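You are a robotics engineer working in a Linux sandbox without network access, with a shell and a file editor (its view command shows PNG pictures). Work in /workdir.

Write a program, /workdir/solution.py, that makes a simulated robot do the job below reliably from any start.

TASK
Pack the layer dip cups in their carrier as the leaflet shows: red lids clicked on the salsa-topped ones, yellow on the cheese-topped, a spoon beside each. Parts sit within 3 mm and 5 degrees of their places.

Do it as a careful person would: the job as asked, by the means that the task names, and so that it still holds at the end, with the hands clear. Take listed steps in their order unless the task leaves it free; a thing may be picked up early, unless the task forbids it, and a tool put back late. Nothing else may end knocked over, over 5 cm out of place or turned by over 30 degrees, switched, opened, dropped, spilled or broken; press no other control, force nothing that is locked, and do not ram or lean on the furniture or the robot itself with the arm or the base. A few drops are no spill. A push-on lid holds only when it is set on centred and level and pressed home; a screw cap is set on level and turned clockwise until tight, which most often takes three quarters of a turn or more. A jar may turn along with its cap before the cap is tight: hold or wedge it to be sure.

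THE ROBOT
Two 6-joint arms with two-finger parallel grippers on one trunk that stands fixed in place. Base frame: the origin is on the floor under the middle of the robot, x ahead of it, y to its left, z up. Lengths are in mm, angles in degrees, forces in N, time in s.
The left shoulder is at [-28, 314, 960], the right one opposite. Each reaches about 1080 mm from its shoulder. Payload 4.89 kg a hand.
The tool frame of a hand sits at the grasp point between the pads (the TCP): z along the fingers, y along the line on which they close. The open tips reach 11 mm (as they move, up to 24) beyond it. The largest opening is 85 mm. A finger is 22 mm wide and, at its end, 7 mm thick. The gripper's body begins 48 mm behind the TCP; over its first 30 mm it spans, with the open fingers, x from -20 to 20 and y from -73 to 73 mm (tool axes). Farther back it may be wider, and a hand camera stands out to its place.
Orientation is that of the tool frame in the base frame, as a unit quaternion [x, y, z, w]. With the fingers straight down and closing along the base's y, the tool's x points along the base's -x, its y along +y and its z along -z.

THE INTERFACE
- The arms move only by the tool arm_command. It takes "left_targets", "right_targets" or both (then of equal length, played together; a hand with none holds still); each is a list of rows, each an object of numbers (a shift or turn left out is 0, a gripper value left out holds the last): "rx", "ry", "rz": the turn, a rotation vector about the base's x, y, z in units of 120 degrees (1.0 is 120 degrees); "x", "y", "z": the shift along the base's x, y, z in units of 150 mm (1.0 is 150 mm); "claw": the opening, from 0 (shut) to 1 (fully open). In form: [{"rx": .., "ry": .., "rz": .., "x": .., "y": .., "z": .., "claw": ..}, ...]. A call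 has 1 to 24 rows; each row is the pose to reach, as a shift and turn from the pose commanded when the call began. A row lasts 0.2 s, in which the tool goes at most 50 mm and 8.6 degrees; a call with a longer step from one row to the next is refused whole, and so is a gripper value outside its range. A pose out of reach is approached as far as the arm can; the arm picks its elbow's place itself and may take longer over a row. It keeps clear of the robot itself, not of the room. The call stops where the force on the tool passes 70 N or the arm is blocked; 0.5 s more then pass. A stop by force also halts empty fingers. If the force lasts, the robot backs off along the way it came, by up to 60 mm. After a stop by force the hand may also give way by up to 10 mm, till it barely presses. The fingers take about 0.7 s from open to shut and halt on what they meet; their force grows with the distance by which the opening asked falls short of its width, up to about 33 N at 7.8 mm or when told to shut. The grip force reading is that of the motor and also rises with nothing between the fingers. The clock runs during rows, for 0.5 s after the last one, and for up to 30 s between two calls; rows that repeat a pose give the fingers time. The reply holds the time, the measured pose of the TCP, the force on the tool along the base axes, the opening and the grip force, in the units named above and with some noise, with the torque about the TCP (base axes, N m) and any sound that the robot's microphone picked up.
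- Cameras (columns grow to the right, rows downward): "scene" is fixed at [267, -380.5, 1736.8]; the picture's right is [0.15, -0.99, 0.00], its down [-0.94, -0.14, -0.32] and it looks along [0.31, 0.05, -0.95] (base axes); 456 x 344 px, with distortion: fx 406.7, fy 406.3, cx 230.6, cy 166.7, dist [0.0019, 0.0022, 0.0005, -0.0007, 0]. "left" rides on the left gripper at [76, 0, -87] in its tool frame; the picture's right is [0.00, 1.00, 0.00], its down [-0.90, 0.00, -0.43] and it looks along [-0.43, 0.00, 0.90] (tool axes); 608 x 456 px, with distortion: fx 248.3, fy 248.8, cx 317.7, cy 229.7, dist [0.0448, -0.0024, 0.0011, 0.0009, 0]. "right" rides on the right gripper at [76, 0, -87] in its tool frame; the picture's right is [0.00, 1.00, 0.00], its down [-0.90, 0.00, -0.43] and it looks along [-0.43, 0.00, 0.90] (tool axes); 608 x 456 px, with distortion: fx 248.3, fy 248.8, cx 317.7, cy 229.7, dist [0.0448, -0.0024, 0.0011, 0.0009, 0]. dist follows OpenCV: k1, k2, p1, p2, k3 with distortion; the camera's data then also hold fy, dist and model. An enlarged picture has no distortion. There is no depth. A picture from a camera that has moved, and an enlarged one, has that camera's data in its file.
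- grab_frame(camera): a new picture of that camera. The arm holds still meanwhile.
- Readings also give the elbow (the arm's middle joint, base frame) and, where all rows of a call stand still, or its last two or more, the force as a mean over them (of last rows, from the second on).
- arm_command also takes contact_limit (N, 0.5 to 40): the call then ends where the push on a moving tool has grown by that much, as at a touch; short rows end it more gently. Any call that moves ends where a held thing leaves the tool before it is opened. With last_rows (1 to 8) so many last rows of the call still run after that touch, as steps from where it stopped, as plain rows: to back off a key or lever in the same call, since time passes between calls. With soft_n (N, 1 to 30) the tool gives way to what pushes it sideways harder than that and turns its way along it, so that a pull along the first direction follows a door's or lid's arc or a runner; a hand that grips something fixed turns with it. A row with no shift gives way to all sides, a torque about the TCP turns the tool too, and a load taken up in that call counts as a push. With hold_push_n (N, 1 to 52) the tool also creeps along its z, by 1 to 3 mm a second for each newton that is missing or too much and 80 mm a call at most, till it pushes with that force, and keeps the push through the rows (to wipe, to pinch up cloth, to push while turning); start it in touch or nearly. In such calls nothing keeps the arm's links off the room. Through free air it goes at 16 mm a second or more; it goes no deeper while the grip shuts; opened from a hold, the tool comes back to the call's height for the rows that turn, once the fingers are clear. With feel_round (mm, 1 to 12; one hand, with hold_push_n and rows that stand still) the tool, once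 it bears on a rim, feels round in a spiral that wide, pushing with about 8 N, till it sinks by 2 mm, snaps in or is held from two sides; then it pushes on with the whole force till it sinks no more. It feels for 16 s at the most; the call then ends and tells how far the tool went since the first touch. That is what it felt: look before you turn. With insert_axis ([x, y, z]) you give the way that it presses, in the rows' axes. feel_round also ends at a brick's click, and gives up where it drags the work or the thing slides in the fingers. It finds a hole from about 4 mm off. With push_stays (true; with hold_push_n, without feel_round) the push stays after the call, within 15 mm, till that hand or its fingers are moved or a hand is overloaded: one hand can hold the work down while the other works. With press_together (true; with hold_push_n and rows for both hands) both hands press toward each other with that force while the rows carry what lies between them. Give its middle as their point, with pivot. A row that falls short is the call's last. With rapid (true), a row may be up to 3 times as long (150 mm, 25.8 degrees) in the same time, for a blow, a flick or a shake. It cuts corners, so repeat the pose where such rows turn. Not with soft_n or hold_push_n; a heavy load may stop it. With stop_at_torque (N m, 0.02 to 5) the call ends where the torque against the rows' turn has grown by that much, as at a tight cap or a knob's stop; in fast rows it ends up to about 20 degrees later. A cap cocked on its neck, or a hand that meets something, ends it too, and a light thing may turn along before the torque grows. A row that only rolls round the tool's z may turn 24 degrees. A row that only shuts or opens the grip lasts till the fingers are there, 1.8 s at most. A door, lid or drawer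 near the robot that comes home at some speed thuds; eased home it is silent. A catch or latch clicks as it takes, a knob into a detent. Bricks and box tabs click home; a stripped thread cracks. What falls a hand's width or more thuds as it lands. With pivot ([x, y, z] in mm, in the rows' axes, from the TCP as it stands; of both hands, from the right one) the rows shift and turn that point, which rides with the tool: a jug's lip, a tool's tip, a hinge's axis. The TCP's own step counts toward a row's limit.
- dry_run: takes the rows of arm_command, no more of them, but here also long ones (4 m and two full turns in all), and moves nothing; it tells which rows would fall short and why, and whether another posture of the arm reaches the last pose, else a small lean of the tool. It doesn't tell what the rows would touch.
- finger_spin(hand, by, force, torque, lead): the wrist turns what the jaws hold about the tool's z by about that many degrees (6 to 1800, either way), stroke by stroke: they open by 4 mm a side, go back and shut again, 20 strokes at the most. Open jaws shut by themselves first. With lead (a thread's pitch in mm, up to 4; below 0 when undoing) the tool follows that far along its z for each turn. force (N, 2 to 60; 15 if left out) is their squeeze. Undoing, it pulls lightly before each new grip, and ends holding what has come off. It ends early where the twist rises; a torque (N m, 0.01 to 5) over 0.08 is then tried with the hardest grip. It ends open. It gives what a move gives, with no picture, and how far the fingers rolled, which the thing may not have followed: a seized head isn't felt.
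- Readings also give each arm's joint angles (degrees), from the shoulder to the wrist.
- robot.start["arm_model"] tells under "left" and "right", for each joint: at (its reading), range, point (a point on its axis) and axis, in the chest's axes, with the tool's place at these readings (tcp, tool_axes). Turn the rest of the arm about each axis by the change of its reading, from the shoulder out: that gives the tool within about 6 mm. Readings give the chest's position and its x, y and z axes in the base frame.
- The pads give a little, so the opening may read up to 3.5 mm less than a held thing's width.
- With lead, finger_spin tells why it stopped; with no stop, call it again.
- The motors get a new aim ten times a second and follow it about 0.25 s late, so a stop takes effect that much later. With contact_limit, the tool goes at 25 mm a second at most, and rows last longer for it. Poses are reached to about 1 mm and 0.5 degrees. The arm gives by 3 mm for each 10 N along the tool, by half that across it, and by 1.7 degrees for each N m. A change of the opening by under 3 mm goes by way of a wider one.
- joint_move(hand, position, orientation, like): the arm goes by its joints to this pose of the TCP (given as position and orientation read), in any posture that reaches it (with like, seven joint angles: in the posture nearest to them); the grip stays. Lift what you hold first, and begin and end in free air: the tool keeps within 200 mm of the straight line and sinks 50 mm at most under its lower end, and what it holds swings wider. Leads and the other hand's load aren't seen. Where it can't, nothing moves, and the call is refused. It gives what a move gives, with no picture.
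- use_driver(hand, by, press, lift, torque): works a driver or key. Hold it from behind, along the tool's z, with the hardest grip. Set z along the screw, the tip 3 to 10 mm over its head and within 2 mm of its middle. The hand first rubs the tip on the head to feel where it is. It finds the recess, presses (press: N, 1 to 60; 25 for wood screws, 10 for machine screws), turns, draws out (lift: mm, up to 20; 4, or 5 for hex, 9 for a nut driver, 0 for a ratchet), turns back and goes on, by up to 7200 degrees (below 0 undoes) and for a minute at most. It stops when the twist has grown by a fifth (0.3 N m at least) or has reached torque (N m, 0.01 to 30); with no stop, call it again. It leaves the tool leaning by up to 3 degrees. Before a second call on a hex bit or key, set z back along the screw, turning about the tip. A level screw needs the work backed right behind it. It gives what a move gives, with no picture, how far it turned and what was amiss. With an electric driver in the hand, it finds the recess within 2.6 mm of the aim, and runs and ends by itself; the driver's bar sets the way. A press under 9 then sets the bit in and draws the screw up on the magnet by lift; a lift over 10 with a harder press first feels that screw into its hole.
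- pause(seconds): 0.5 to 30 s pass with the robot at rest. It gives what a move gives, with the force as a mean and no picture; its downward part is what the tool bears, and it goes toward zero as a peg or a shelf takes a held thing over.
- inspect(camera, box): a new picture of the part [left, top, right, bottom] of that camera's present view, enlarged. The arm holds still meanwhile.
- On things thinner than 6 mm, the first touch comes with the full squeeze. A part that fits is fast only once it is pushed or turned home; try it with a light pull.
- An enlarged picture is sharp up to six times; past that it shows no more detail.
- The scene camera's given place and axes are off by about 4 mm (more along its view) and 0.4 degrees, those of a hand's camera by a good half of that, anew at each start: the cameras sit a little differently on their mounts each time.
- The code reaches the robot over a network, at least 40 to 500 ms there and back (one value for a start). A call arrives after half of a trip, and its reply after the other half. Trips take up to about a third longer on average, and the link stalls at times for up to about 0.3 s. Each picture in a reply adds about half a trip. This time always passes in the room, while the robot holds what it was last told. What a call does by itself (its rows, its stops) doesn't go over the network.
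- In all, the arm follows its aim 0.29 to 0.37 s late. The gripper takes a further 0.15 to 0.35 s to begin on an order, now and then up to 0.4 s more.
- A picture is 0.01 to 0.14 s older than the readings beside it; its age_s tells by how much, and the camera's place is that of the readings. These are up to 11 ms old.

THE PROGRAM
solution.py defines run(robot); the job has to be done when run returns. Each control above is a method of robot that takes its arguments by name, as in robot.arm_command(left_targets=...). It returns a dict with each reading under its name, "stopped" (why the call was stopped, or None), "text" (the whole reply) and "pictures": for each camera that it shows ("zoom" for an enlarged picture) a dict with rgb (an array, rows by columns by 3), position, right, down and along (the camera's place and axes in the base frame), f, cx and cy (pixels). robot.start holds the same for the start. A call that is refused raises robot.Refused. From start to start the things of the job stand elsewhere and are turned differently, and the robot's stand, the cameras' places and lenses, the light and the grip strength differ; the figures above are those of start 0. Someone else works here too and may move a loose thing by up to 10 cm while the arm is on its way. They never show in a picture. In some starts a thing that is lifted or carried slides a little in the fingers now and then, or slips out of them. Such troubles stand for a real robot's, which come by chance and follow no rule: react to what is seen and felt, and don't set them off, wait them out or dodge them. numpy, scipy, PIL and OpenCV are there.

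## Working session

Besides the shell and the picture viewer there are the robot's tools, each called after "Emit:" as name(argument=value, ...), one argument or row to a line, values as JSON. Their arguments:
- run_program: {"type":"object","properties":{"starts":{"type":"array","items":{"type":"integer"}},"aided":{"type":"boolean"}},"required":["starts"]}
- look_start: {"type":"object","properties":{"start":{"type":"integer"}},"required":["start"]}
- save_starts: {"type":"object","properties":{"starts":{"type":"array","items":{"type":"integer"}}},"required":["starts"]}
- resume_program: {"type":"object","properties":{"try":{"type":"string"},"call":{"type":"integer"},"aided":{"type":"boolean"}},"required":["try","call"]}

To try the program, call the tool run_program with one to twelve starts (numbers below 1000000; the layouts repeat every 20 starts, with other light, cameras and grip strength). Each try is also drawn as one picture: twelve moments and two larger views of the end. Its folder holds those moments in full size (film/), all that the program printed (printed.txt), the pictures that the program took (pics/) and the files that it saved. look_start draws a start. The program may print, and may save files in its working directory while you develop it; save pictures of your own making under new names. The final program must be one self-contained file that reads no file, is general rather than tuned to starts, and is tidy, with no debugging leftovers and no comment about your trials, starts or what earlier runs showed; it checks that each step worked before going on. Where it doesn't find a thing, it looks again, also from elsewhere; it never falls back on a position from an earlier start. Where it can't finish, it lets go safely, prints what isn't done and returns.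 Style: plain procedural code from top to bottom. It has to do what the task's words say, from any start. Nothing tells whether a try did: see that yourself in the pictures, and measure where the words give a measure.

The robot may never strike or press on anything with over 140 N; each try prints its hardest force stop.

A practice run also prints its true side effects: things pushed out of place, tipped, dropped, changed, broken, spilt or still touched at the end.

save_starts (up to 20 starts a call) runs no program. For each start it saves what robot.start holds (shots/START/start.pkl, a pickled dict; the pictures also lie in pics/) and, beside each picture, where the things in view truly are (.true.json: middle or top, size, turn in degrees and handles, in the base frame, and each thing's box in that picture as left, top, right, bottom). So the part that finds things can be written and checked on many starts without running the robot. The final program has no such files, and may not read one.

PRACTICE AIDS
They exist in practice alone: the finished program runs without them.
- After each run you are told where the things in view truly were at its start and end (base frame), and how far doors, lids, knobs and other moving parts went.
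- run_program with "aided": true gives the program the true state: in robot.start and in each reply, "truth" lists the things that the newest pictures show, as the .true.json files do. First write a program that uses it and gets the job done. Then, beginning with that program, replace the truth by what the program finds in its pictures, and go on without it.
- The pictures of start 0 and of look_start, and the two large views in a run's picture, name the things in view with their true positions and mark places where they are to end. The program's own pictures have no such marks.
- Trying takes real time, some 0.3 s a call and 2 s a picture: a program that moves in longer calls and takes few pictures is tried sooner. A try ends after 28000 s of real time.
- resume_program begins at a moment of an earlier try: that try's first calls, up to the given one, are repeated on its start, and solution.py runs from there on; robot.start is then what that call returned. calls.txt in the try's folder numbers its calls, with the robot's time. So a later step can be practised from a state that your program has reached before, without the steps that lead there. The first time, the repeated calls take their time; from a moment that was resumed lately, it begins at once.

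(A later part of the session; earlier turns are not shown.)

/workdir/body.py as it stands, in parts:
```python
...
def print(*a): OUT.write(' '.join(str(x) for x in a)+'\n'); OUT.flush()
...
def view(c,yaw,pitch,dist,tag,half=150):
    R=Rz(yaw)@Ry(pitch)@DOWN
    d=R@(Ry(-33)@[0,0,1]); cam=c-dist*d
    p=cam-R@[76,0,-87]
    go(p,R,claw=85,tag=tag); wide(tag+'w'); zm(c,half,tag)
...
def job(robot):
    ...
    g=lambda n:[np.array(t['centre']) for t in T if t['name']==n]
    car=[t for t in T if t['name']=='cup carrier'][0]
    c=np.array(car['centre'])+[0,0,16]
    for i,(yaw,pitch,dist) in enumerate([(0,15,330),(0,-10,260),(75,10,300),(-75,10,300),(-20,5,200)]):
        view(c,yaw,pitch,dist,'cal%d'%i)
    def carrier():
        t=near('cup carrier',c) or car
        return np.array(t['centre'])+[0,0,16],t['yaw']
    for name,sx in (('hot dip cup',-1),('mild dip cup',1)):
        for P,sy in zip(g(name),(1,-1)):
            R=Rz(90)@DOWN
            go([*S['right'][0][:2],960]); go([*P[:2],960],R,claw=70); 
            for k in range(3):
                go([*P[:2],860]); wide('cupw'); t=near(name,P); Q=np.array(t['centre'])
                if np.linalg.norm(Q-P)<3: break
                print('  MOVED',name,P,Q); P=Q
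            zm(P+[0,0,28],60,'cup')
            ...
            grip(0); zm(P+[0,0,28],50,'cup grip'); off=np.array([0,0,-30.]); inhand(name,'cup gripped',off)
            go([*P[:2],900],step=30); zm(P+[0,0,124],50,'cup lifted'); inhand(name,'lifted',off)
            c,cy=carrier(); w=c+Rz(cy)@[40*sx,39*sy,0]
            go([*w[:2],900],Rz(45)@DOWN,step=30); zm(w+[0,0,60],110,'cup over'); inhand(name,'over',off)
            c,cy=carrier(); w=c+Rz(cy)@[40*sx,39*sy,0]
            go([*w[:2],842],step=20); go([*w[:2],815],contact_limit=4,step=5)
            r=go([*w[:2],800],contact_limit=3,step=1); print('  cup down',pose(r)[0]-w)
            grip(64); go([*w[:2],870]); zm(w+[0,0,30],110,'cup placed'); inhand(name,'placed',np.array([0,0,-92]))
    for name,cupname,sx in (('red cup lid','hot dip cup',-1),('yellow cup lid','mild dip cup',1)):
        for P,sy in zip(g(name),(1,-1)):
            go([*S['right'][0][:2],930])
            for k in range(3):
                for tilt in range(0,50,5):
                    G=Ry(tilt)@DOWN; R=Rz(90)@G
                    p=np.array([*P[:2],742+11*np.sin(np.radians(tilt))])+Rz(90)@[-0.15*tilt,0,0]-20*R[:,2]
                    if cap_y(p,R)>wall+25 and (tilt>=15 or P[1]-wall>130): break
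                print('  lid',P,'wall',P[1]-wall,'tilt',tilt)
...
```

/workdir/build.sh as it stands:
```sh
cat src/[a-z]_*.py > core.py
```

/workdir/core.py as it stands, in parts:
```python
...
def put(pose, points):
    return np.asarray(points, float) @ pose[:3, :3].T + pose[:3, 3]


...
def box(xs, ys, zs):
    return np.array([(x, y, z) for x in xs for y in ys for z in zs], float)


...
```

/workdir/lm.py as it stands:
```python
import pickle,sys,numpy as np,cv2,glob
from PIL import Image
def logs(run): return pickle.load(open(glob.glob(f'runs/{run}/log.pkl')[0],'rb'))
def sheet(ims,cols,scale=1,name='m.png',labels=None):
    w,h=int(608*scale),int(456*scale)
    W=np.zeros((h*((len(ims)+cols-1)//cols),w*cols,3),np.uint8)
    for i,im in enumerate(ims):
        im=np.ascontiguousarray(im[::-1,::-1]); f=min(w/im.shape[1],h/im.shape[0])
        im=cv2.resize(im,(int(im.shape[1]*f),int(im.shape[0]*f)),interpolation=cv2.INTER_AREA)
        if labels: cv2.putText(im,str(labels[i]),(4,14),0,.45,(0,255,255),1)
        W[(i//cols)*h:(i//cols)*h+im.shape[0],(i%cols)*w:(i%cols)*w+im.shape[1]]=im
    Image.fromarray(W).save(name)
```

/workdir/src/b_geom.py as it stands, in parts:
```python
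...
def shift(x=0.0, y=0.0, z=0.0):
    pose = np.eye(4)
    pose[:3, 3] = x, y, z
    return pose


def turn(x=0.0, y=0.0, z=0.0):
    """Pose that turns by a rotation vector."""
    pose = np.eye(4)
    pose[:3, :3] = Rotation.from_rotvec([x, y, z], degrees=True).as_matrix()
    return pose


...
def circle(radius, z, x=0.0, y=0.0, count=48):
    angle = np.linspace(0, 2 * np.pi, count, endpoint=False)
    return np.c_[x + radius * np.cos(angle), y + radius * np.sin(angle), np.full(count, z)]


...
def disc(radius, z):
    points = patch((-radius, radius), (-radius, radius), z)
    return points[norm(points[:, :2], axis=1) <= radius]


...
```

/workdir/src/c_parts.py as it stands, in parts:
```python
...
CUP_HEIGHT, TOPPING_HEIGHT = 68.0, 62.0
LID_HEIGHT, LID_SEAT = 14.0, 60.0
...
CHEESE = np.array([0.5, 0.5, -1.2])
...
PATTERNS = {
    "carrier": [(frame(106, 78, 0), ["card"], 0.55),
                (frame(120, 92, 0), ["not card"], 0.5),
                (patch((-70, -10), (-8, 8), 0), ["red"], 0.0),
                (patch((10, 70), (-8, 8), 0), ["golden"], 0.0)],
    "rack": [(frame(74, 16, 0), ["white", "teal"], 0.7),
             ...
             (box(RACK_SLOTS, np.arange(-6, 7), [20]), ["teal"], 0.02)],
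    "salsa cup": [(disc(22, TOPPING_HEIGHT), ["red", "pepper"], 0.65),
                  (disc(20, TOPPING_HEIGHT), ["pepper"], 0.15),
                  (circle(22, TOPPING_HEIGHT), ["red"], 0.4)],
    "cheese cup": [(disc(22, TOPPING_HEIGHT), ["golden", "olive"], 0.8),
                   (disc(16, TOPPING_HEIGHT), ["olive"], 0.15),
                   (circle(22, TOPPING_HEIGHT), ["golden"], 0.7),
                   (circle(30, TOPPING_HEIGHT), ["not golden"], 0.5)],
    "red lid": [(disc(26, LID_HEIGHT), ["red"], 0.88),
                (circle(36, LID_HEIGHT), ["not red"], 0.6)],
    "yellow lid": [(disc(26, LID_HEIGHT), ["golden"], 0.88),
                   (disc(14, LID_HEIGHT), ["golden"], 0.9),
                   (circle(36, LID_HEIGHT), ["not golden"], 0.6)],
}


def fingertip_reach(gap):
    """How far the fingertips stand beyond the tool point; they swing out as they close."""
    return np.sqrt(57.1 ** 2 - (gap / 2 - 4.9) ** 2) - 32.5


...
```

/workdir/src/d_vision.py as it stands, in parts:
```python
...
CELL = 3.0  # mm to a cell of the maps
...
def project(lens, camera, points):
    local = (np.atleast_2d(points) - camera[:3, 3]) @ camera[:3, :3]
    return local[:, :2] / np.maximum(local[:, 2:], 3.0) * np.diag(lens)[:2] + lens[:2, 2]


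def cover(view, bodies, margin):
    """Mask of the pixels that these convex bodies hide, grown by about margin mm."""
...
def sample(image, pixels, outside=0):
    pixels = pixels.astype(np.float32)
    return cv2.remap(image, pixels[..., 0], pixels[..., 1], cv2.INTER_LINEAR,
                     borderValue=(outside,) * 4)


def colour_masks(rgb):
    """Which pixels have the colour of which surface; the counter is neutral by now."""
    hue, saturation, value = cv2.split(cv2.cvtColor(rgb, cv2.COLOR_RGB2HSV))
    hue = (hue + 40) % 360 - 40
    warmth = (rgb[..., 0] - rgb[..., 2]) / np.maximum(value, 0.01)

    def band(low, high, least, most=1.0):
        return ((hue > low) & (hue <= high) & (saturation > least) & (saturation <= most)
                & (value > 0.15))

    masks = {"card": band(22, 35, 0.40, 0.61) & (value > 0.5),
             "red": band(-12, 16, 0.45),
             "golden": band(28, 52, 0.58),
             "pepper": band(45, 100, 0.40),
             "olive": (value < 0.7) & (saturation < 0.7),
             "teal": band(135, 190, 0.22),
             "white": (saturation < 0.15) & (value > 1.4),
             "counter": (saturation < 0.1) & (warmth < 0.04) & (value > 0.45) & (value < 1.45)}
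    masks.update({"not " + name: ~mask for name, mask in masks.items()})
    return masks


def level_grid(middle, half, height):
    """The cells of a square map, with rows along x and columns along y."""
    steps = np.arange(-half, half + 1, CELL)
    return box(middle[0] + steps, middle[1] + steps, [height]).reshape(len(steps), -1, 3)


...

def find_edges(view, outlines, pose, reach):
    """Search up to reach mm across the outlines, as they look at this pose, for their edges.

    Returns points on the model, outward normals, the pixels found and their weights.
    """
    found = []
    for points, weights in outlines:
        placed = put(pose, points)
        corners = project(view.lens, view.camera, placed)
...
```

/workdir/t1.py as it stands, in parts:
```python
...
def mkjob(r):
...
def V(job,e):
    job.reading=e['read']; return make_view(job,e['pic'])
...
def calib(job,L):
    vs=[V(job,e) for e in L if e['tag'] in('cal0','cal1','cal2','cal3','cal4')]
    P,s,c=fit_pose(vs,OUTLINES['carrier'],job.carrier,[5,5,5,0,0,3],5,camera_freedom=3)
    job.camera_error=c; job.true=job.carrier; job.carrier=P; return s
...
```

View /workdir/m.png

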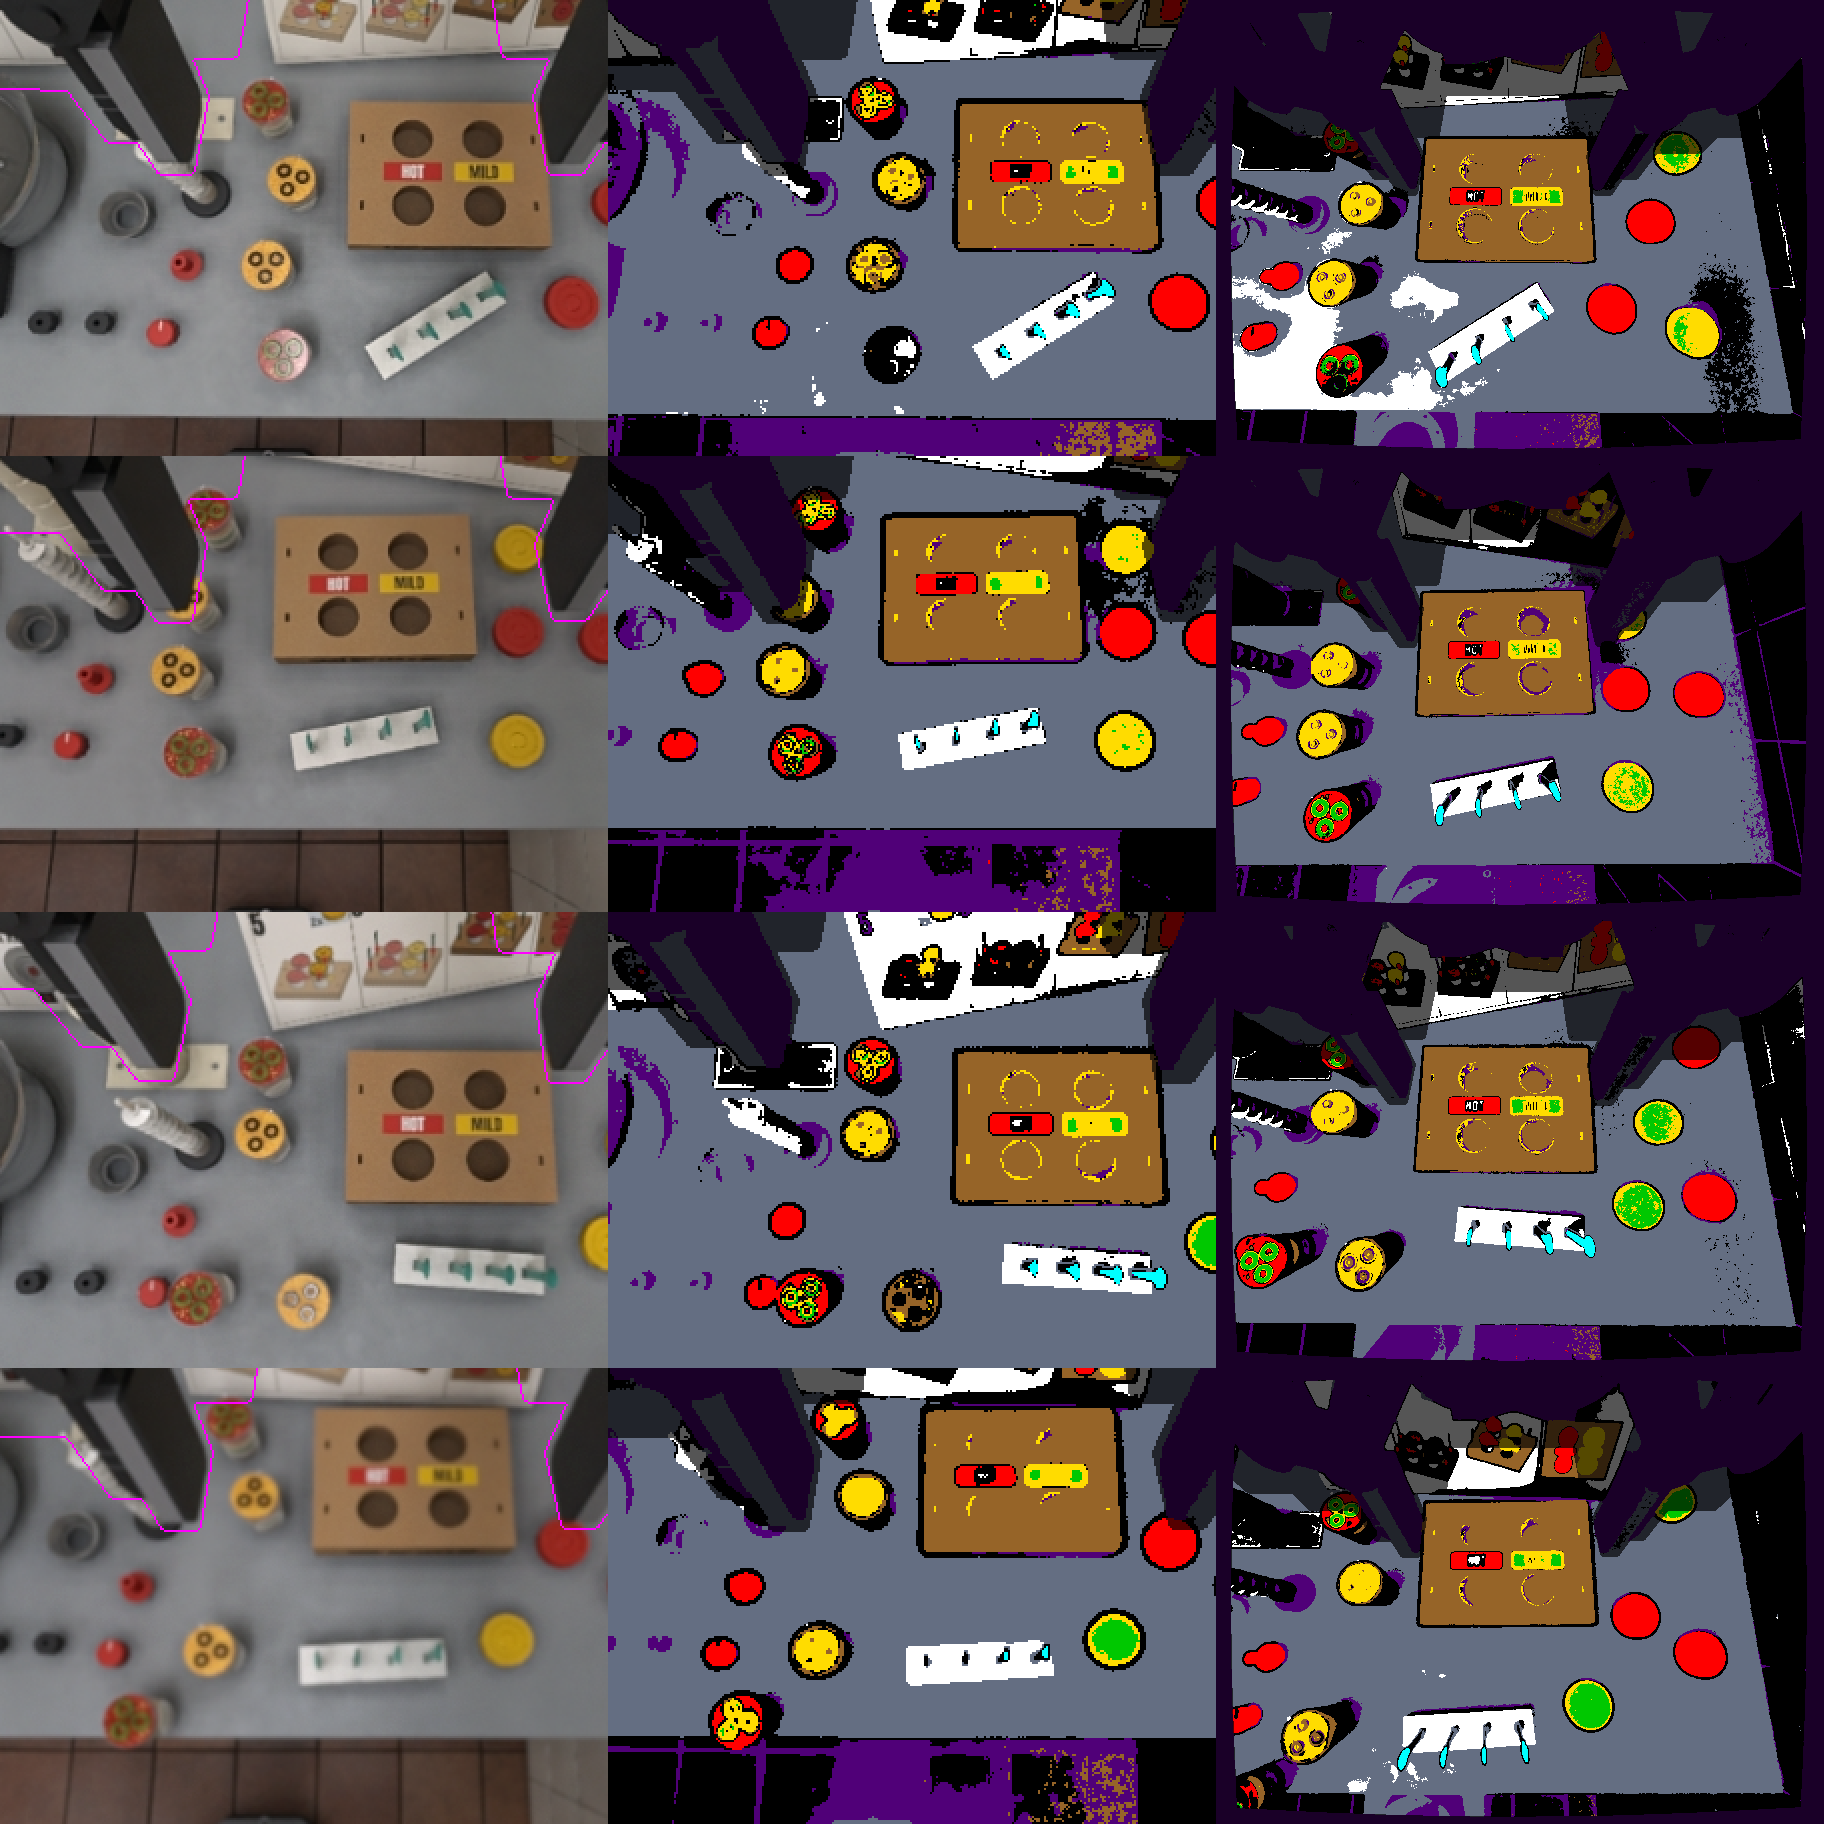

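```bash
cd /workdir && python - <<'EOF'
s=open('src/d_vision.py').read()
a=s.index('def colour_masks'); b=s.index('def find_edges')
s=s[:a]+'''def level_grid(x, y, z, half):
    """The cells of a square map, with rows along x and columns along y."""
    steps = np.arange(-half, half + 1, CELL)
    return box(x + steps, y + steps, [z]).reshape(len(steps), -1, 3)


def colour_map(view, grid):
    """Which cells of a map the view shows, and which have the colour of which surface."""
    pixels = project(view.lens, view.camera, grid.reshape(-1, 3)).reshape(*grid.shape[:2], 2)
    rgb = sample(view.rgb, pixels)
    hue, saturation, value = cv2.split(cv2.cvtColor(rgb, cv2.COLOR_RGB2HSV))
    hue = (hue + 40) % 360 - 40
    warmth = (rgb[..., 0] - rgb[..., 2]) / np.maximum(value, 0.01)
    gold = rgb @ CHEESE
    paleness = np.clip(100 * rgb.min(axis=2), 0, 255).astype(np.uint8)

    def band(low, high, least, most=1.0):
        return ((hue > low) & (hue <= high) & (saturation > least) & (saturation <= most)
                & (value > 0.15))

    seen = sample(view.hidden, pixels, 1) == 0
    masks = {"card": band(22, 35, 0.40, 0.61) & (value > 0.5),
             "red": band(-12, 16, 0.42),
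             "golden": band(28, 52, 0.56),
             "pepper": band(20, 100, 0.40),
             "olive": gold < 0.7 * cv2.morphologyEx(gold, cv2.MORPH_CLOSE, np.ones((7, 7))),
             "teal": band(135, 190, 0.2),
             "white": (saturation < 0.15) & (paleness > 1.25 * cv2.medianBlur(paleness, 31)),
             "counter": (saturation < 0.1) & (warmth < 0.045) & (value > 0.45) & (value < 1.5)}
    masks.update({"not " + name: ~mask for name, mask in masks.items()})
    return {name: mask & seen for name, mask in masks.items()}, seen


def search(view, kind, around, half, yaws=(0,)):
    """Level poses within half mm of a pose, and at its height, where a kind of thing shows.

    The best match comes first.
    """
    x, y, z = around[:3, 3]
    border = int(max(norm(zone[0][:, :2], axis=1).max() for zone in PATTERNS[kind]) / CELL) + 1
    maps = {height: colour_map(view, level_grid(x, y, z + height, half + border * CELL))
            for height in {zone[0][0, 2] for zone in PATTERNS[kind]}}
    totals = 0.0
    for points, colours, least in PATTERNS[kind]:
        masks, seen = maps[points[0, 2]]
        shown = np.any([masks[name] for name in colours], axis=0)
        shares = []
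        for yaw in yaws:
            cells = np.round(put(turn(z=yaw), points)[:, :2] / CELL).astype(int) + border
            stamp = np.zeros((2 * border + 1,) * 2, np.float32)
            np.add.at(stamp, tuple(cells.T), 1 / len(cells))
            hits, looks = (cv2.matchTemplate(layer.astype(np.float32), stamp, cv2.TM_CCORR)
                           for layer in (shown, seen))
            shares.append(hits / np.maximum(looks, 0.75))
        totals = totals + np.where(np.array(shares) > least - 1e-3, shares, -np.inf)

    grid = level_grid(x, y, z, half)
    poses = []
    while totals.max() > 0:
        which, row, column = np.unravel_index(np.argmax(totals), totals.shape)
        poses.append(shift(*grid[row, column]) @ turn(z=yaws[which]))
        totals[:, norm(grid - grid[row, column], axis=2) < border * CELL] = -np.inf
    return poses


'''+s[b:]
open('src/d_vision.py','w').write(s)
s=open('src/c_parts.py').read()
a=s.index('    "salsa cup": [(disc'); b=s.index('def fingertip')
s=s[:a]+'''    "salsa cup": [(disc(22, TOPPING_HEIGHT), ["red", "pepper"], 0.7),
                  (disc(16, TOPPING_HEIGHT), ["pepper"], 0.25),
                  (circle(22, TOPPING_HEIGHT), ["red"], 0.4),
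                  (circle(31, TOPPING_HEIGHT), ["not red"], 0.5)],
    "cheese cup": [(disc(22, TOPPING_HEIGHT), ["golden", "olive"], 0.75),
                   (disc(16, TOPPING_HEIGHT), ["olive"], 0.2),
                   (circle(20, TOPPING_HEIGHT), ["golden"], 0.6),
                   (circle(31, TOPPING_HEIGHT), ["not golden"], 0.5)],
    "red lid": [(disc(26, LID_HEIGHT), ["red"], 0.88),
                (circle(36, LID_HEIGHT), ["not red"], 0.6)],
    "yellow lid": [(disc(26, LID_HEIGHT), ["golden"], 0.88),
                   (disc(18, LID_HEIGHT), ["not olive"], 0.9),
                   (circle(36, LID_HEIGHT), ["not golden"], 0.6)],
}


'''+s[b:]
open('src/c_parts.py','w').write(s)
s=open('t2.py').read().replace('d<9','d<25').replace('>=9','>=25')
open('t2.py','w').write(s)
EOF
sh build.sh; python t2.py | grep -v "carrier \[(array(\[[^]]*\]), -\?[012])\]$"
```

```text
007_start0    rack [(array([ 1. , -3.5]), 3)]
      false 007_start0 0 survey salsa cup [ 662. -286.] 179
007_start0    rack [(array([-5. ,  5.5]), -2)]
      false 007_start0 1 cal0w salsa cup [ 686. -292.] 174
      false 007_start0 3 cal1w salsa cup [ 671. -295.] 183
      false 007_start0 5 cal2w salsa cup [ 902. -487.] 385
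      false 007_start0 5 cal2w salsa cup [ 881. -460.] 352
      false 007_start0 5 cal2w salsa cup [ 695. -310.] 188
      false 007_start0 5 cal2w salsa cup [ 905. -358.] 272
      false 007_start0 7 cal3w salsa cup [ 695. -286.] 165
      false 007_start0 7 cal3w cheese cup [ 683. -364.] 201
      false 007_start0 23 cupw salsa cup [ 668. -268.] 36
007_start15    rack [(array([0.75, 1.25]), -1)]
      false 007_start15 0 survey salsa cup [ 734. -211.] 158
007_start15    rack [(array([-2.25,  4.25]), -1)]
      false 007_start15 1 cal0w salsa cup [ 737. -211.] 157
      false 007_start15 3 cal1w salsa cup [ 722. -220.] 172
      false 007_start15 5 cal2w salsa cup [ 899. -457.] 397
      false 007_start15 5 cal2w salsa cup [ 923. -433.] 380
      false 007_start15 5 cal2w salsa cup [ 746. -229.] 169
      false 007_start15 7 cal3w salsa cup [ 743. -214.] 157
      false 007_start15 35 lidw cheese cup [ 749. -436.] 147
      false 007_start15 35 lidw cheese cup [ 611. -427.] 160
      false 007_start15 56 lidw salsa cup [ 902. -454.] 274
      false 007_start15 56 lidw salsa cup [ 920. -421.] 255
      false 007_start15 56 lidw salsa cup [ 935. -451.] 288
007_start9    rack [(array([-3., -8.]), -1)]
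      false 007_start9 0 survey salsa cup [ 641. -292.] 166
007_start9    rack [(array([-3., -2.]), -1)]
      false 007_start9 1 cal0w salsa cup [ 638. -298.] 172
      false 007_start9 3 cal1w salsa cup [ 620. -295.] 176
      false 007_start9 3 cal1w red lid [ 713. -598.] 26
      false 007_start9 5 cal2w salsa cup [ 842. -478.] 374
      false 007_start9 5 cal2w salsa cup [ 881. -481.] 393
      false 007_start9 5 cal2w salsa cup [ 878. -448.] 363
      false 007_start9 5 cal2w salsa cup [ 644. -304.] 176
      false 007_start9 5 cal2w salsa cup [ 866. -373.] 294
      false 007_start9 7 cal3w salsa cup [ 620. -280.] 163
008_start1    rack [(array([-1.5, -7. ]), 2)]
      false 008_start1 0 survey salsa cup [ 896. -394.] 309
      false 008_start1 0 survey salsa cup [ 881. -364.] 276
      false 008_start1 0 survey salsa cup [ 728. -259.] 178
008_start1    rack [(array([-1.5,  8. ]), 2)]
      false 008_start1 1 cal0w salsa cup [ 755. -265.] 173
      false 008_start1 1 cal0w salsa cup [ 878. -358.] 269
      false 008_start1 3 cal1w salsa cup [ 863. -358.] 265
      false 008_start1 3 cal1w salsa cup [ 923. -292.] 226
      false 008_start1 3 cal1w salsa cup [ 713. -268.] 192
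      false 008_start1 3 cal1w salsa cup [ 908. -364.] 284
      false 008_start1 5 cal2w salsa cup [ 887. -394.] 306
      false 008_start1 5 cal2w salsa cup [ 899. -361.] 278
      false 008_start1 7 cal3w salsa cup [ 764. -256.] 162
      false 008_start1 7 cal3w cheese cup [ 758. -328.] 202
008_start13    rack [(array([-3.75, -8.  ]), -1)]
      false 008_start13 0 survey salsa cup [ 782. -328.] 279
      false 008_start13 0 survey salsa cup [ 608. -193.] 160
008_start13    rack [(array([-3.75, -2.  ]), -1)]
      false 008_start13 1 cal0w salsa cup [ 605. -190.] 159
      false 008_start13 3 cal1w salsa cup [ 587. -193.] 172
      false 008_start13 5 cal2w salsa cup [ 797. -328.] 283
      false 008_start13 5 cal2w salsa cup [ 773. -301.] 250
      false 008_start13 5 cal2w salsa cup [ 587. -202.] 179
      false 008_start13 7 cal3w salsa cup [ 587. -178.] 161
      false 008_start13 11 cupw cheese cup [860. -16.] 276
      false 008_start13 11 cupw yellow lid [929.  17.] 525
008_start16    rack [(array([-0.25, -5.  ]), 1)]
      false 008_start16 0 survey salsa cup [ 713. -199.] 187
008_start16    rack [(array([-0.25,  1.  ]), 1)]
      false 008_start16 1 cal0w salsa cup [ 740. -205.] 178
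      false 008_start16 3 cal1w salsa cup [ 695. -208.] 205
      false 008_start16 5 cal2w salsa cup [ 938. -448.] 419
      false 008_start16 5 cal2w salsa cup [ 935. -415.] 387
      false 008_start16 5 cal2w salsa cup [ 722. -220.] 200
      false 008_start16 7 cal3w salsa cup [ 746. -190.] 162
008_start17    rack [(array([ 1.5 , -1.75]), 0)]
      false 008_start17 0 survey salsa cup [ 737. -208.] 142
008_start17    rack [(array([-1.5 ,  1.25]), 0)]
      false 008_start17 1 cal0w salsa cup [ 740. -211.] 144
      false 008_start17 3 cal1w salsa cup [ 698. -211.] 165
      false 008_start17 5 cal2w salsa cup [ 893. -316.] 256
      false 008_start17 5 cal2w salsa cup [ 746. -223.] 153
      false 008_start17 5 cal2w salsa cup [ 893. -283.] 225
      false 008_start17 7 cal3w salsa cup [ 746. -199.] 130
008_start18    rack [(array([ 0.5 , -5.75]), -1)]
008_start18    rack [(array([0.5 , 0.25]), -1)]
      false 008_start18 1 cal0w salsa cup [ 680. -214.] 140
      false 008_start18 3 cal1w salsa cup [ 686. -217.] 142
      false 008_start18 5 cal2w salsa cup [ 863. -424.] 386
      false 008_start18 5 cal2w salsa cup [ 884. -397.] 372
      false 008_start18 5 cal2w salsa cup [ 710. -223.] 149
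      false 008_start18 7 cal3w salsa cup [ 686. -199.] 124
008_start19    rack [(array([-4.  , -5.75]), -4)]
      false 008_start19 0 survey salsa cup [ 485. -211.] 184
008_start19    rack [(array([-1.  ,  3.25]), 1)]
      false 008_start19 1 cal0w salsa cup [ 449. -214.] 206
      false 008_start19 3 cal1w salsa cup [ 455. -220.] 208
      false 008_start19 5 cal2w salsa cup [ 704. -391.] 365
      false 008_start19 5 cal2w salsa cup [ 455. -229.] 215
      false 008_start19 7 cal3w salsa cup [ 455. -202.] 193
      false 008_start19 49 lidw cheese cup [ 233. -379.] 208
      false 008_start19 49 lidw cheese cup [ 404. -316.] 39
      false 008_start19 56 lidw salsa cup [ 689. -487.] 322
008_start2    rack [(array([ 2.5 , -6.75]), -1)]
      false 008_start2 0 survey salsa cup [ 737. -319.] 200
008_start2    rack [(array([-0.5 ,  2.25]), -1)]
      false 008_start2 1 cal0w salsa cup [ 743. -334.] 213
      false 008_start2 3 cal1w salsa cup [ 905. -430.] 315
      false 008_start2 3 cal1w salsa cup [ 722. -334.] 220
      false 008_start2 3 cal1w salsa cup [ 938. -433.] 330
      false 008_start2 3 cal1w salsa cup [ 944. -400.] 302
      false 008_start2 3 cal1w salsa cup [ 899. -397.] 282
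      false 008_start2 5 cal2w salsa cup [ 926. -430.] 322
      false 008_start2 5 cal2w salsa cup [ 941. -397.] 298
      false 008_start2 5 cal2w salsa cup [ 773. -337.] 209
      false 008_start2 7 cal3w salsa cup [ 773. -319.] 191
008_start4    rack [(array([-1.25, -4.  ]), -3)]
      false 008_start4 0 survey salsa cup [ 656. -247.] 154
      false 008_start4 0 survey cheese cup [ 629. -328.] 242
008_start4    rack [(array([-1.25, -1.  ]), 2)]
      false 008_start4 1 cal0w salsa cup [ 629. -253.] 171
      false 008_start4 1 cal0w cheese cup [ 623. -328.] 242
      false 008_start4 3 cal1w salsa cup [ 611. -253.] 180
      false 008_start4 3 cal1w cheese cup [ 623. -319.] 233
      false 008_start4 5 cal2w salsa cup [ 812. -463.] 374
      false 008_start4 5 cal2w salsa cup [ 839. -439.] 360
      false 008_start4 5 cal2w salsa cup [ 662. -262.] 166
      false 008_start4 7 cal3w salsa cup [ 635. -241.] 158
      false 008_start4 7 cal3w cheese cup [ 644. -310.] 224
008_start7    rack [(array([-0.25, -4.  ]), 1)]
      false 008_start7 0 survey salsa cup [ 770. -379.] 285
      false 008_start7 0 survey salsa cup [ 770. -346.] 256
      false 008_start7 0 survey salsa cup [ 578. -295.] 183
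008_start7    rack [(array([-3.25,  5.  ]), 1)]
      false 008_start7 1 cal0w salsa cup [ 569. -298.] 189
      false 008_start7 3 cal1w salsa cup [ 554. -310.] 206
      false 008_start7 5 cal2w salsa cup [ 767. -379.] 284
      false 008_start7 5 cal2w salsa cup [ 578. -319.] 206
      false 008_start7 7 cal3w salsa cup [ 554. -286.] 185
      false 008_start7 7 cal3w cheese cup [ 566. -364.] 194
      false 008_start7 11 cupw cheese cup [848. -76.] 299
      false 008_start7 11 cupw yellow lid [911. -13.] 505
008_start8    rack [(array([ 0.25, -2.25]), 3)]
      false 008_start8 0 survey salsa cup [ 575. -316.] 208
008_start8    rack [(array([-2.75,  0.75]), 3)]
      false 008_start8 1 cal0w salsa cup [ 560. -295.] 182
      false 008_start8 3 cal1w salsa cup [ 554. -292.] 176
      false 008_start8 5 cal2w salsa cup [ 836. -466.] 357
      false 008_start8 5 cal2w salsa cup [ 812. -439.] 323
      false 008_start8 5 cal2w salsa cup [ 572. -307.] 199
      false 008_start8 5 cal2w salsa cup [ 836. -340.] 244
      false 008_start8 7 cal3w salsa cup [ 569. -283.] 178
      false 008_start8 42 lidw salsa cup [ 791. -448.] 238
('cheese cup', 'cal0w', 'false') 1
('cheese cup', 'cal0w', 'miss') 3
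('cheese cup', 'cal0w', 'ok') 23
('cheese cup', 'cal1w', 'false') 1
('cheese cup', 'cal1w', 'miss') 10
('cheese cup', 'cal1w', 'ok') 16
('cheese cup', 'cal2w', 'miss') 26
('cheese cup', 'cal3w', 'false') 4
('cheese cup', 'cal3w', 'miss') 3
('cheese cup', 'cal3w', 'ok') 23
('cheese cup', 'cupw', 'false') 2
('cheese cup', 'cupw', 'miss') 32
('cheese cup', 'cupw', 'ok') 72
('cheese cup', 'lidw', 'false') 4
('cheese cup', 'lidw', 'miss') 104
('cheese cup', 'survey', 'false') 1
('cheese cup', 'survey', 'miss') 11
('cheese cup', 'survey', 'ok') 15
('red lid', 'cal0w', 'miss') 2
('red lid', 'cal0w', 'ok') 24
('red lid', 'cal1w', 'false') 1
('red lid', 'cal1w', 'miss') 6
('red lid', 'cal1w', 'ok') 20
('red lid', 'cal2w', 'miss') 5
('red lid', 'cal2w', 'ok') 21
('red lid', 'cal3w', 'miss') 23
('red lid', 'cal3w', 'ok') 3
('red lid', 'cupw', 'miss') 104
('red lid', 'lidw', 'miss') 76
('red lid', 'lidw', 'ok') 28
('red lid', 'survey', 'miss') 1
('red lid', 'survey', 'ok') 25
('salsa cup', 'cal0w', 'false') 14
('salsa cup', 'cal0w', 'miss') 15
('salsa cup', 'cal0w', 'ok') 11
('salsa cup', 'cal1w', 'false') 20
('salsa cup', 'cal1w', 'miss') 22
('salsa cup', 'cal1w', 'ok') 4
('salsa cup', 'cal2w', 'false') 40
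('salsa cup', 'cal2w', 'miss') 26
('salsa cup', 'cal3w', 'false') 13
('salsa cup', 'cal3w', 'miss') 8
('salsa cup', 'cal3w', 'ok') 18
('salsa cup', 'cupw', 'false') 1
('salsa cup', 'cupw', 'miss') 75
('salsa cup', 'cupw', 'ok') 29
('salsa cup', 'lidw', 'false') 5
('salsa cup', 'lidw', 'miss') 104
('salsa cup', 'survey', 'false') 17
('salsa cup', 'survey', 'miss') 9
('salsa cup', 'survey', 'ok') 17
('yellow lid', 'cal0w', 'miss') 8
('yellow lid', 'cal0w', 'ok') 18
('yellow lid', 'cal1w', 'miss') 8
('yellow lid', 'cal1w', 'ok') 17
('yellow lid', 'cal2w', 'miss') 3
('yellow lid', 'cal2w', 'ok') 22
('yellow lid', 'cal3w', 'miss') 22
('yellow lid', 'cal3w', 'ok') 3
('yellow lid', 'cupw', 'false') 2
('yellow lid', 'cupw', 'miss') 100
('yellow lid', 'lidw', 'miss') 51
('yellow lid', 'lidw', 'ok') 53
('yellow lid', 'survey', 'miss') 6
('yellow lid', 'survey', 'ok') 20
defaultdict(<class 'float'>, {'car': 18.179935693740845, 'rack': 17.1662278175354, 'salsa cup': 20.09426999092102, 'cheese cup': 19.73852229118347, 'red lid': 19.35323405265808, 'yellow lid': 19.834280014038086})
```

```bash
cd /workdir && python - <<'EOF'
s=open('src/c_parts.py').read()
a=s.index('    "salsa cup": [(disc'); b=s.index('def fingertip')
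s=s[:a]+'''    "salsa cup": [(disc(22, TOPPING_HEIGHT), ["red", "pepper"], 0.65),
                  (disc(16, TOPPING_HEIGHT), ["pepper"], 0.25),
                  (circle(22, TOPPING_HEIGHT), ["red"], 0.35),
                  (circle(33, TOPPING_HEIGHT), ["counter"], 0.2)],
    "cheese cup": [(disc(22, TOPPING_HEIGHT), ["golden", "olive"], 0.75),
                   (disc(16, TOPPING_HEIGHT), ["olive"], 0.2),
                   (circle(21, TOPPING_HEIGHT), ["golden"], 0.5),
                   (circle(33, TOPPING_HEIGHT), ["counter"], 0.2)],
    "red lid": [(disc(26, LID_HEIGHT), ["red"], 0.88),
                (circle(38, LID_HEIGHT), ["counter"], 0.2)],
    "yellow lid": [(disc(26, LID_HEIGHT), ["golden"], 0.88),
                   (disc(18, LID_HEIGHT), ["not olive"], 0.9),
                   (circle(38, LID_HEIGHT), ["counter"], 0.2)],
}


'''+s[b:]
open('src/c_parts.py','w').write(s)
EOF
sh build.sh
cat > t2.py <<'EOF'
from t1 import *
import collections
NM={'salsa cup':'hot dip cup','cheese cup':'mild dip cup','red lid':'red cup lid','yellow lid':'yellow cup lid'}
stat=collections.Counter(); ims=[]; lab=[]
def crop(v,P):
    g=level_grid(*P,50); g=box(P[0]+np.linspace(-50,50,150),P[1]+np.linspace(-66,66,200),[P[2]]).reshape(150,200,3)
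    px=project(v.lens,v.camera,g.reshape(-1,3)).reshape(150,200,2)
    return (sample(v.rgb,px)*110).clip(0,255).astype(np.uint8)
for r in runs:
    job,L=mkjob(r); calib(job,L)
    for i,e in enumerate(L):
        if e['tag'] not in('survey','cal0w','cal1w','cal2w','cal3w','cupw','lidw'): continue
        v=V(job,e); v.hidden|=cover(v,[put(job.carrier,box((-112,112),(-84,84),(-32,0)))],0)
        for k,n in NM.items():
            c=search(v,k,shift(560,-280,740),390); h=PATTERNS[k][0][0][0,2]
            tr=[np.array(t['centre']) for t in e['truth'] if t['name']==n]
            for p in c:
                d=min([norm(p[:2,3]-t[:2]) for t in tr]+[999])
                if d>=25: stat[k,'false']+=1; print('      false',r,i,e['tag'],k,p[:2,3],round(d)); ims.append(crop(v,[*p[:2,3],740+h])); lab.append('F '+k)
            for t in tr:
                m,seen=colour_map(v,level_grid(*t[:2],740+h,30))
                if seen.mean()<.9 or norm(t[:2]-job.carrier[:2,3])<80 or norm(t[:2]-v.camera[:2,3])>1.2*(v.camera[2,3]-800): continue
                if min([norm(p[:2,3]-t[:2]) for p in c]+[999])>=12:
                    stat[k,'miss']+=1; ims.append(crop(v,[*t[:2],740+h])); lab.append(e['tag']+' '+r[9:])
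                else: stat[k,'ok']+=1
for k in sorted(stat): print(k,stat[k])
sheet(ims[:90],9,1/3,labels=lab)
EOF
python t2.py
```

```text
      false 007_start0 1 cal0w cheese cup [ 509. -529.] 392
      false 007_start0 3 cal1w cheese cup [ 686. -538.] 375
      false 007_start0 3 cal1w cheese cup [ 695. -499.] 336
      false 007_start0 5 cal2w cheese cup [ 719. -574.] 414
      false 007_start0 35 lidw cheese cup [ 542. -577.] 228
      false 007_start15 7 cal3w cheese cup [ 758. -358.] 309
      false 007_start15 35 lidw cheese cup [ 611. -427.] 160
      false 007_start15 35 lidw cheese cup [ 761. -424.] 133
      false 007_start9 1 cal0w cheese cup [ 590. -520.] 361
      false 007_start9 3 cal1w cheese cup [ 566. -499.] 333
      false 007_start9 3 cal1w cheese cup [ 485. -472.] 288
      false 007_start9 3 cal1w red lid [ 713. -598.] 26
      false 008_start1 3 cal1w cheese cup [ 770. -493.] 367
      false 008_start1 3 cal1w cheese cup [ 779. -457.] 333
      false 008_start13 0 survey cheese cup [ 659. -451.] 409
      false 008_start13 1 cal0w cheese cup [ 488. -463.] 425
      false 008_start13 3 cal1w cheese cup [ 599. -394.] 345
      false 008_start13 11 cupw cheese cup [878. -28.] 293
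      false 008_start13 11 cupw yellow lid [929.  23.] 530
      false 008_start13 35 lidw cheese cup [ 509. -505.] 272
      false 008_start16 3 cal1w cheese cup [ 740. -436.] 312
      false 008_start16 3 cal1w cheese cup [ 764. -409.] 301
      false 008_start16 5 cal2w salsa cup [ 926. -445.] 413
      false 008_start16 5 cal2w cheese cup [ 779. -484.] 373
      false 008_start16 5 cal2w cheese cup [ 557. -424.] 267
      false 008_start16 5 cal2w cheese cup [ 815. -493.] 400
      false 008_start16 35 lidw cheese cup [ 779. -505.] 221
      false 008_start17 1 cal0w cheese cup [ 575. -457.] 336
      false 008_start17 35 lidw cheese cup [ 638. -514.] 235
      false 008_start17 42 lidw cheese cup [ 587. -505.] 246
      false 008_start18 3 cal1w cheese cup [ 620. -373.] 302
      false 008_start18 49 lidw cheese cup [ 605. -448.] 168
      false 008_start19 1 cal0w cheese cup [ 497. -469.] 417
      false 008_start19 1 cal0w cheese cup [ 452. -472.] 419
      false 008_start19 3 cal1w cheese cup [ 428. -454.] 403
      false 008_start19 5 cal2w cheese cup [ 497. -490.] 438
      false 008_start19 5 cal2w cheese cup [ 461. -478.] 425
      false 008_start19 7 cal3w cheese cup [ 293. -319.] 294
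      false 008_start19 49 lidw cheese cup [ 230. -379.] 210
      false 008_start2 3 cal1w cheese cup [ 770. -529.] 365
      false 008_start2 5 cal2w cheese cup [ 620. -556.] 399
      false 008_start2 35 lidw cheese cup [ 647. -565.] 176
      false 008_start4 1 cal0w cheese cup [ 656. -508.] 423
      false 008_start4 1 cal0w cheese cup [ 623. -523.] 437
      false 008_start4 3 cal1w cheese cup [ 473. -424.] 331
      false 008_start4 3 cal1w cheese cup [ 467. -382.] 291
      false 008_start4 3 cal1w cheese cup [ 623. -481.] 395
      false 008_start4 35 lidw cheese cup [ 659. -559.] 226
      false 008_start4 35 lidw cheese cup [ 527. -454.] 153
      false 008_start7 1 cal0w cheese cup [ 386. -559.] 424
      false 008_start7 5 cal2w cheese cup [ 725. -508.] 374
      false 008_start7 11 cupw cheese cup [851. -82.] 300
      false 008_start7 11 cupw cheese cup [845. -46.] 307
      false 008_start7 11 cupw yellow lid [911. -19.] 500
      false 008_start7 35 lidw cheese cup [ 416. -619.] 263
      false 008_start8 1 cal0w cheese cup [ 647. -553.] 401
      false 008_start8 1 cal0w cheese cup [ 611. -547.] 387
      false 008_start8 1 cal0w cheese cup [ 635. -511.] 358
      false 008_start8 3 cal1w cheese cup [ 578. -517.] 352
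      false 008_start8 35 lidw cheese cup [ 515. -529.] 233
      false 008_start8 35 lidw cheese cup [ 536. -496.] 194
('cheese cup', 'false') 57
('cheese cup', 'miss') 10
('cheese cup', 'ok') 101
('red lid', 'false') 1
('red lid', 'miss') 2
('red lid', 'ok') 91
('salsa cup', 'false') 1
('salsa cup', 'miss') 6
('salsa cup', 'ok') 64
('yellow lid', 'false') 2
('yellow lid', 'miss') 6
('yellow lid', 'ok') 96
```

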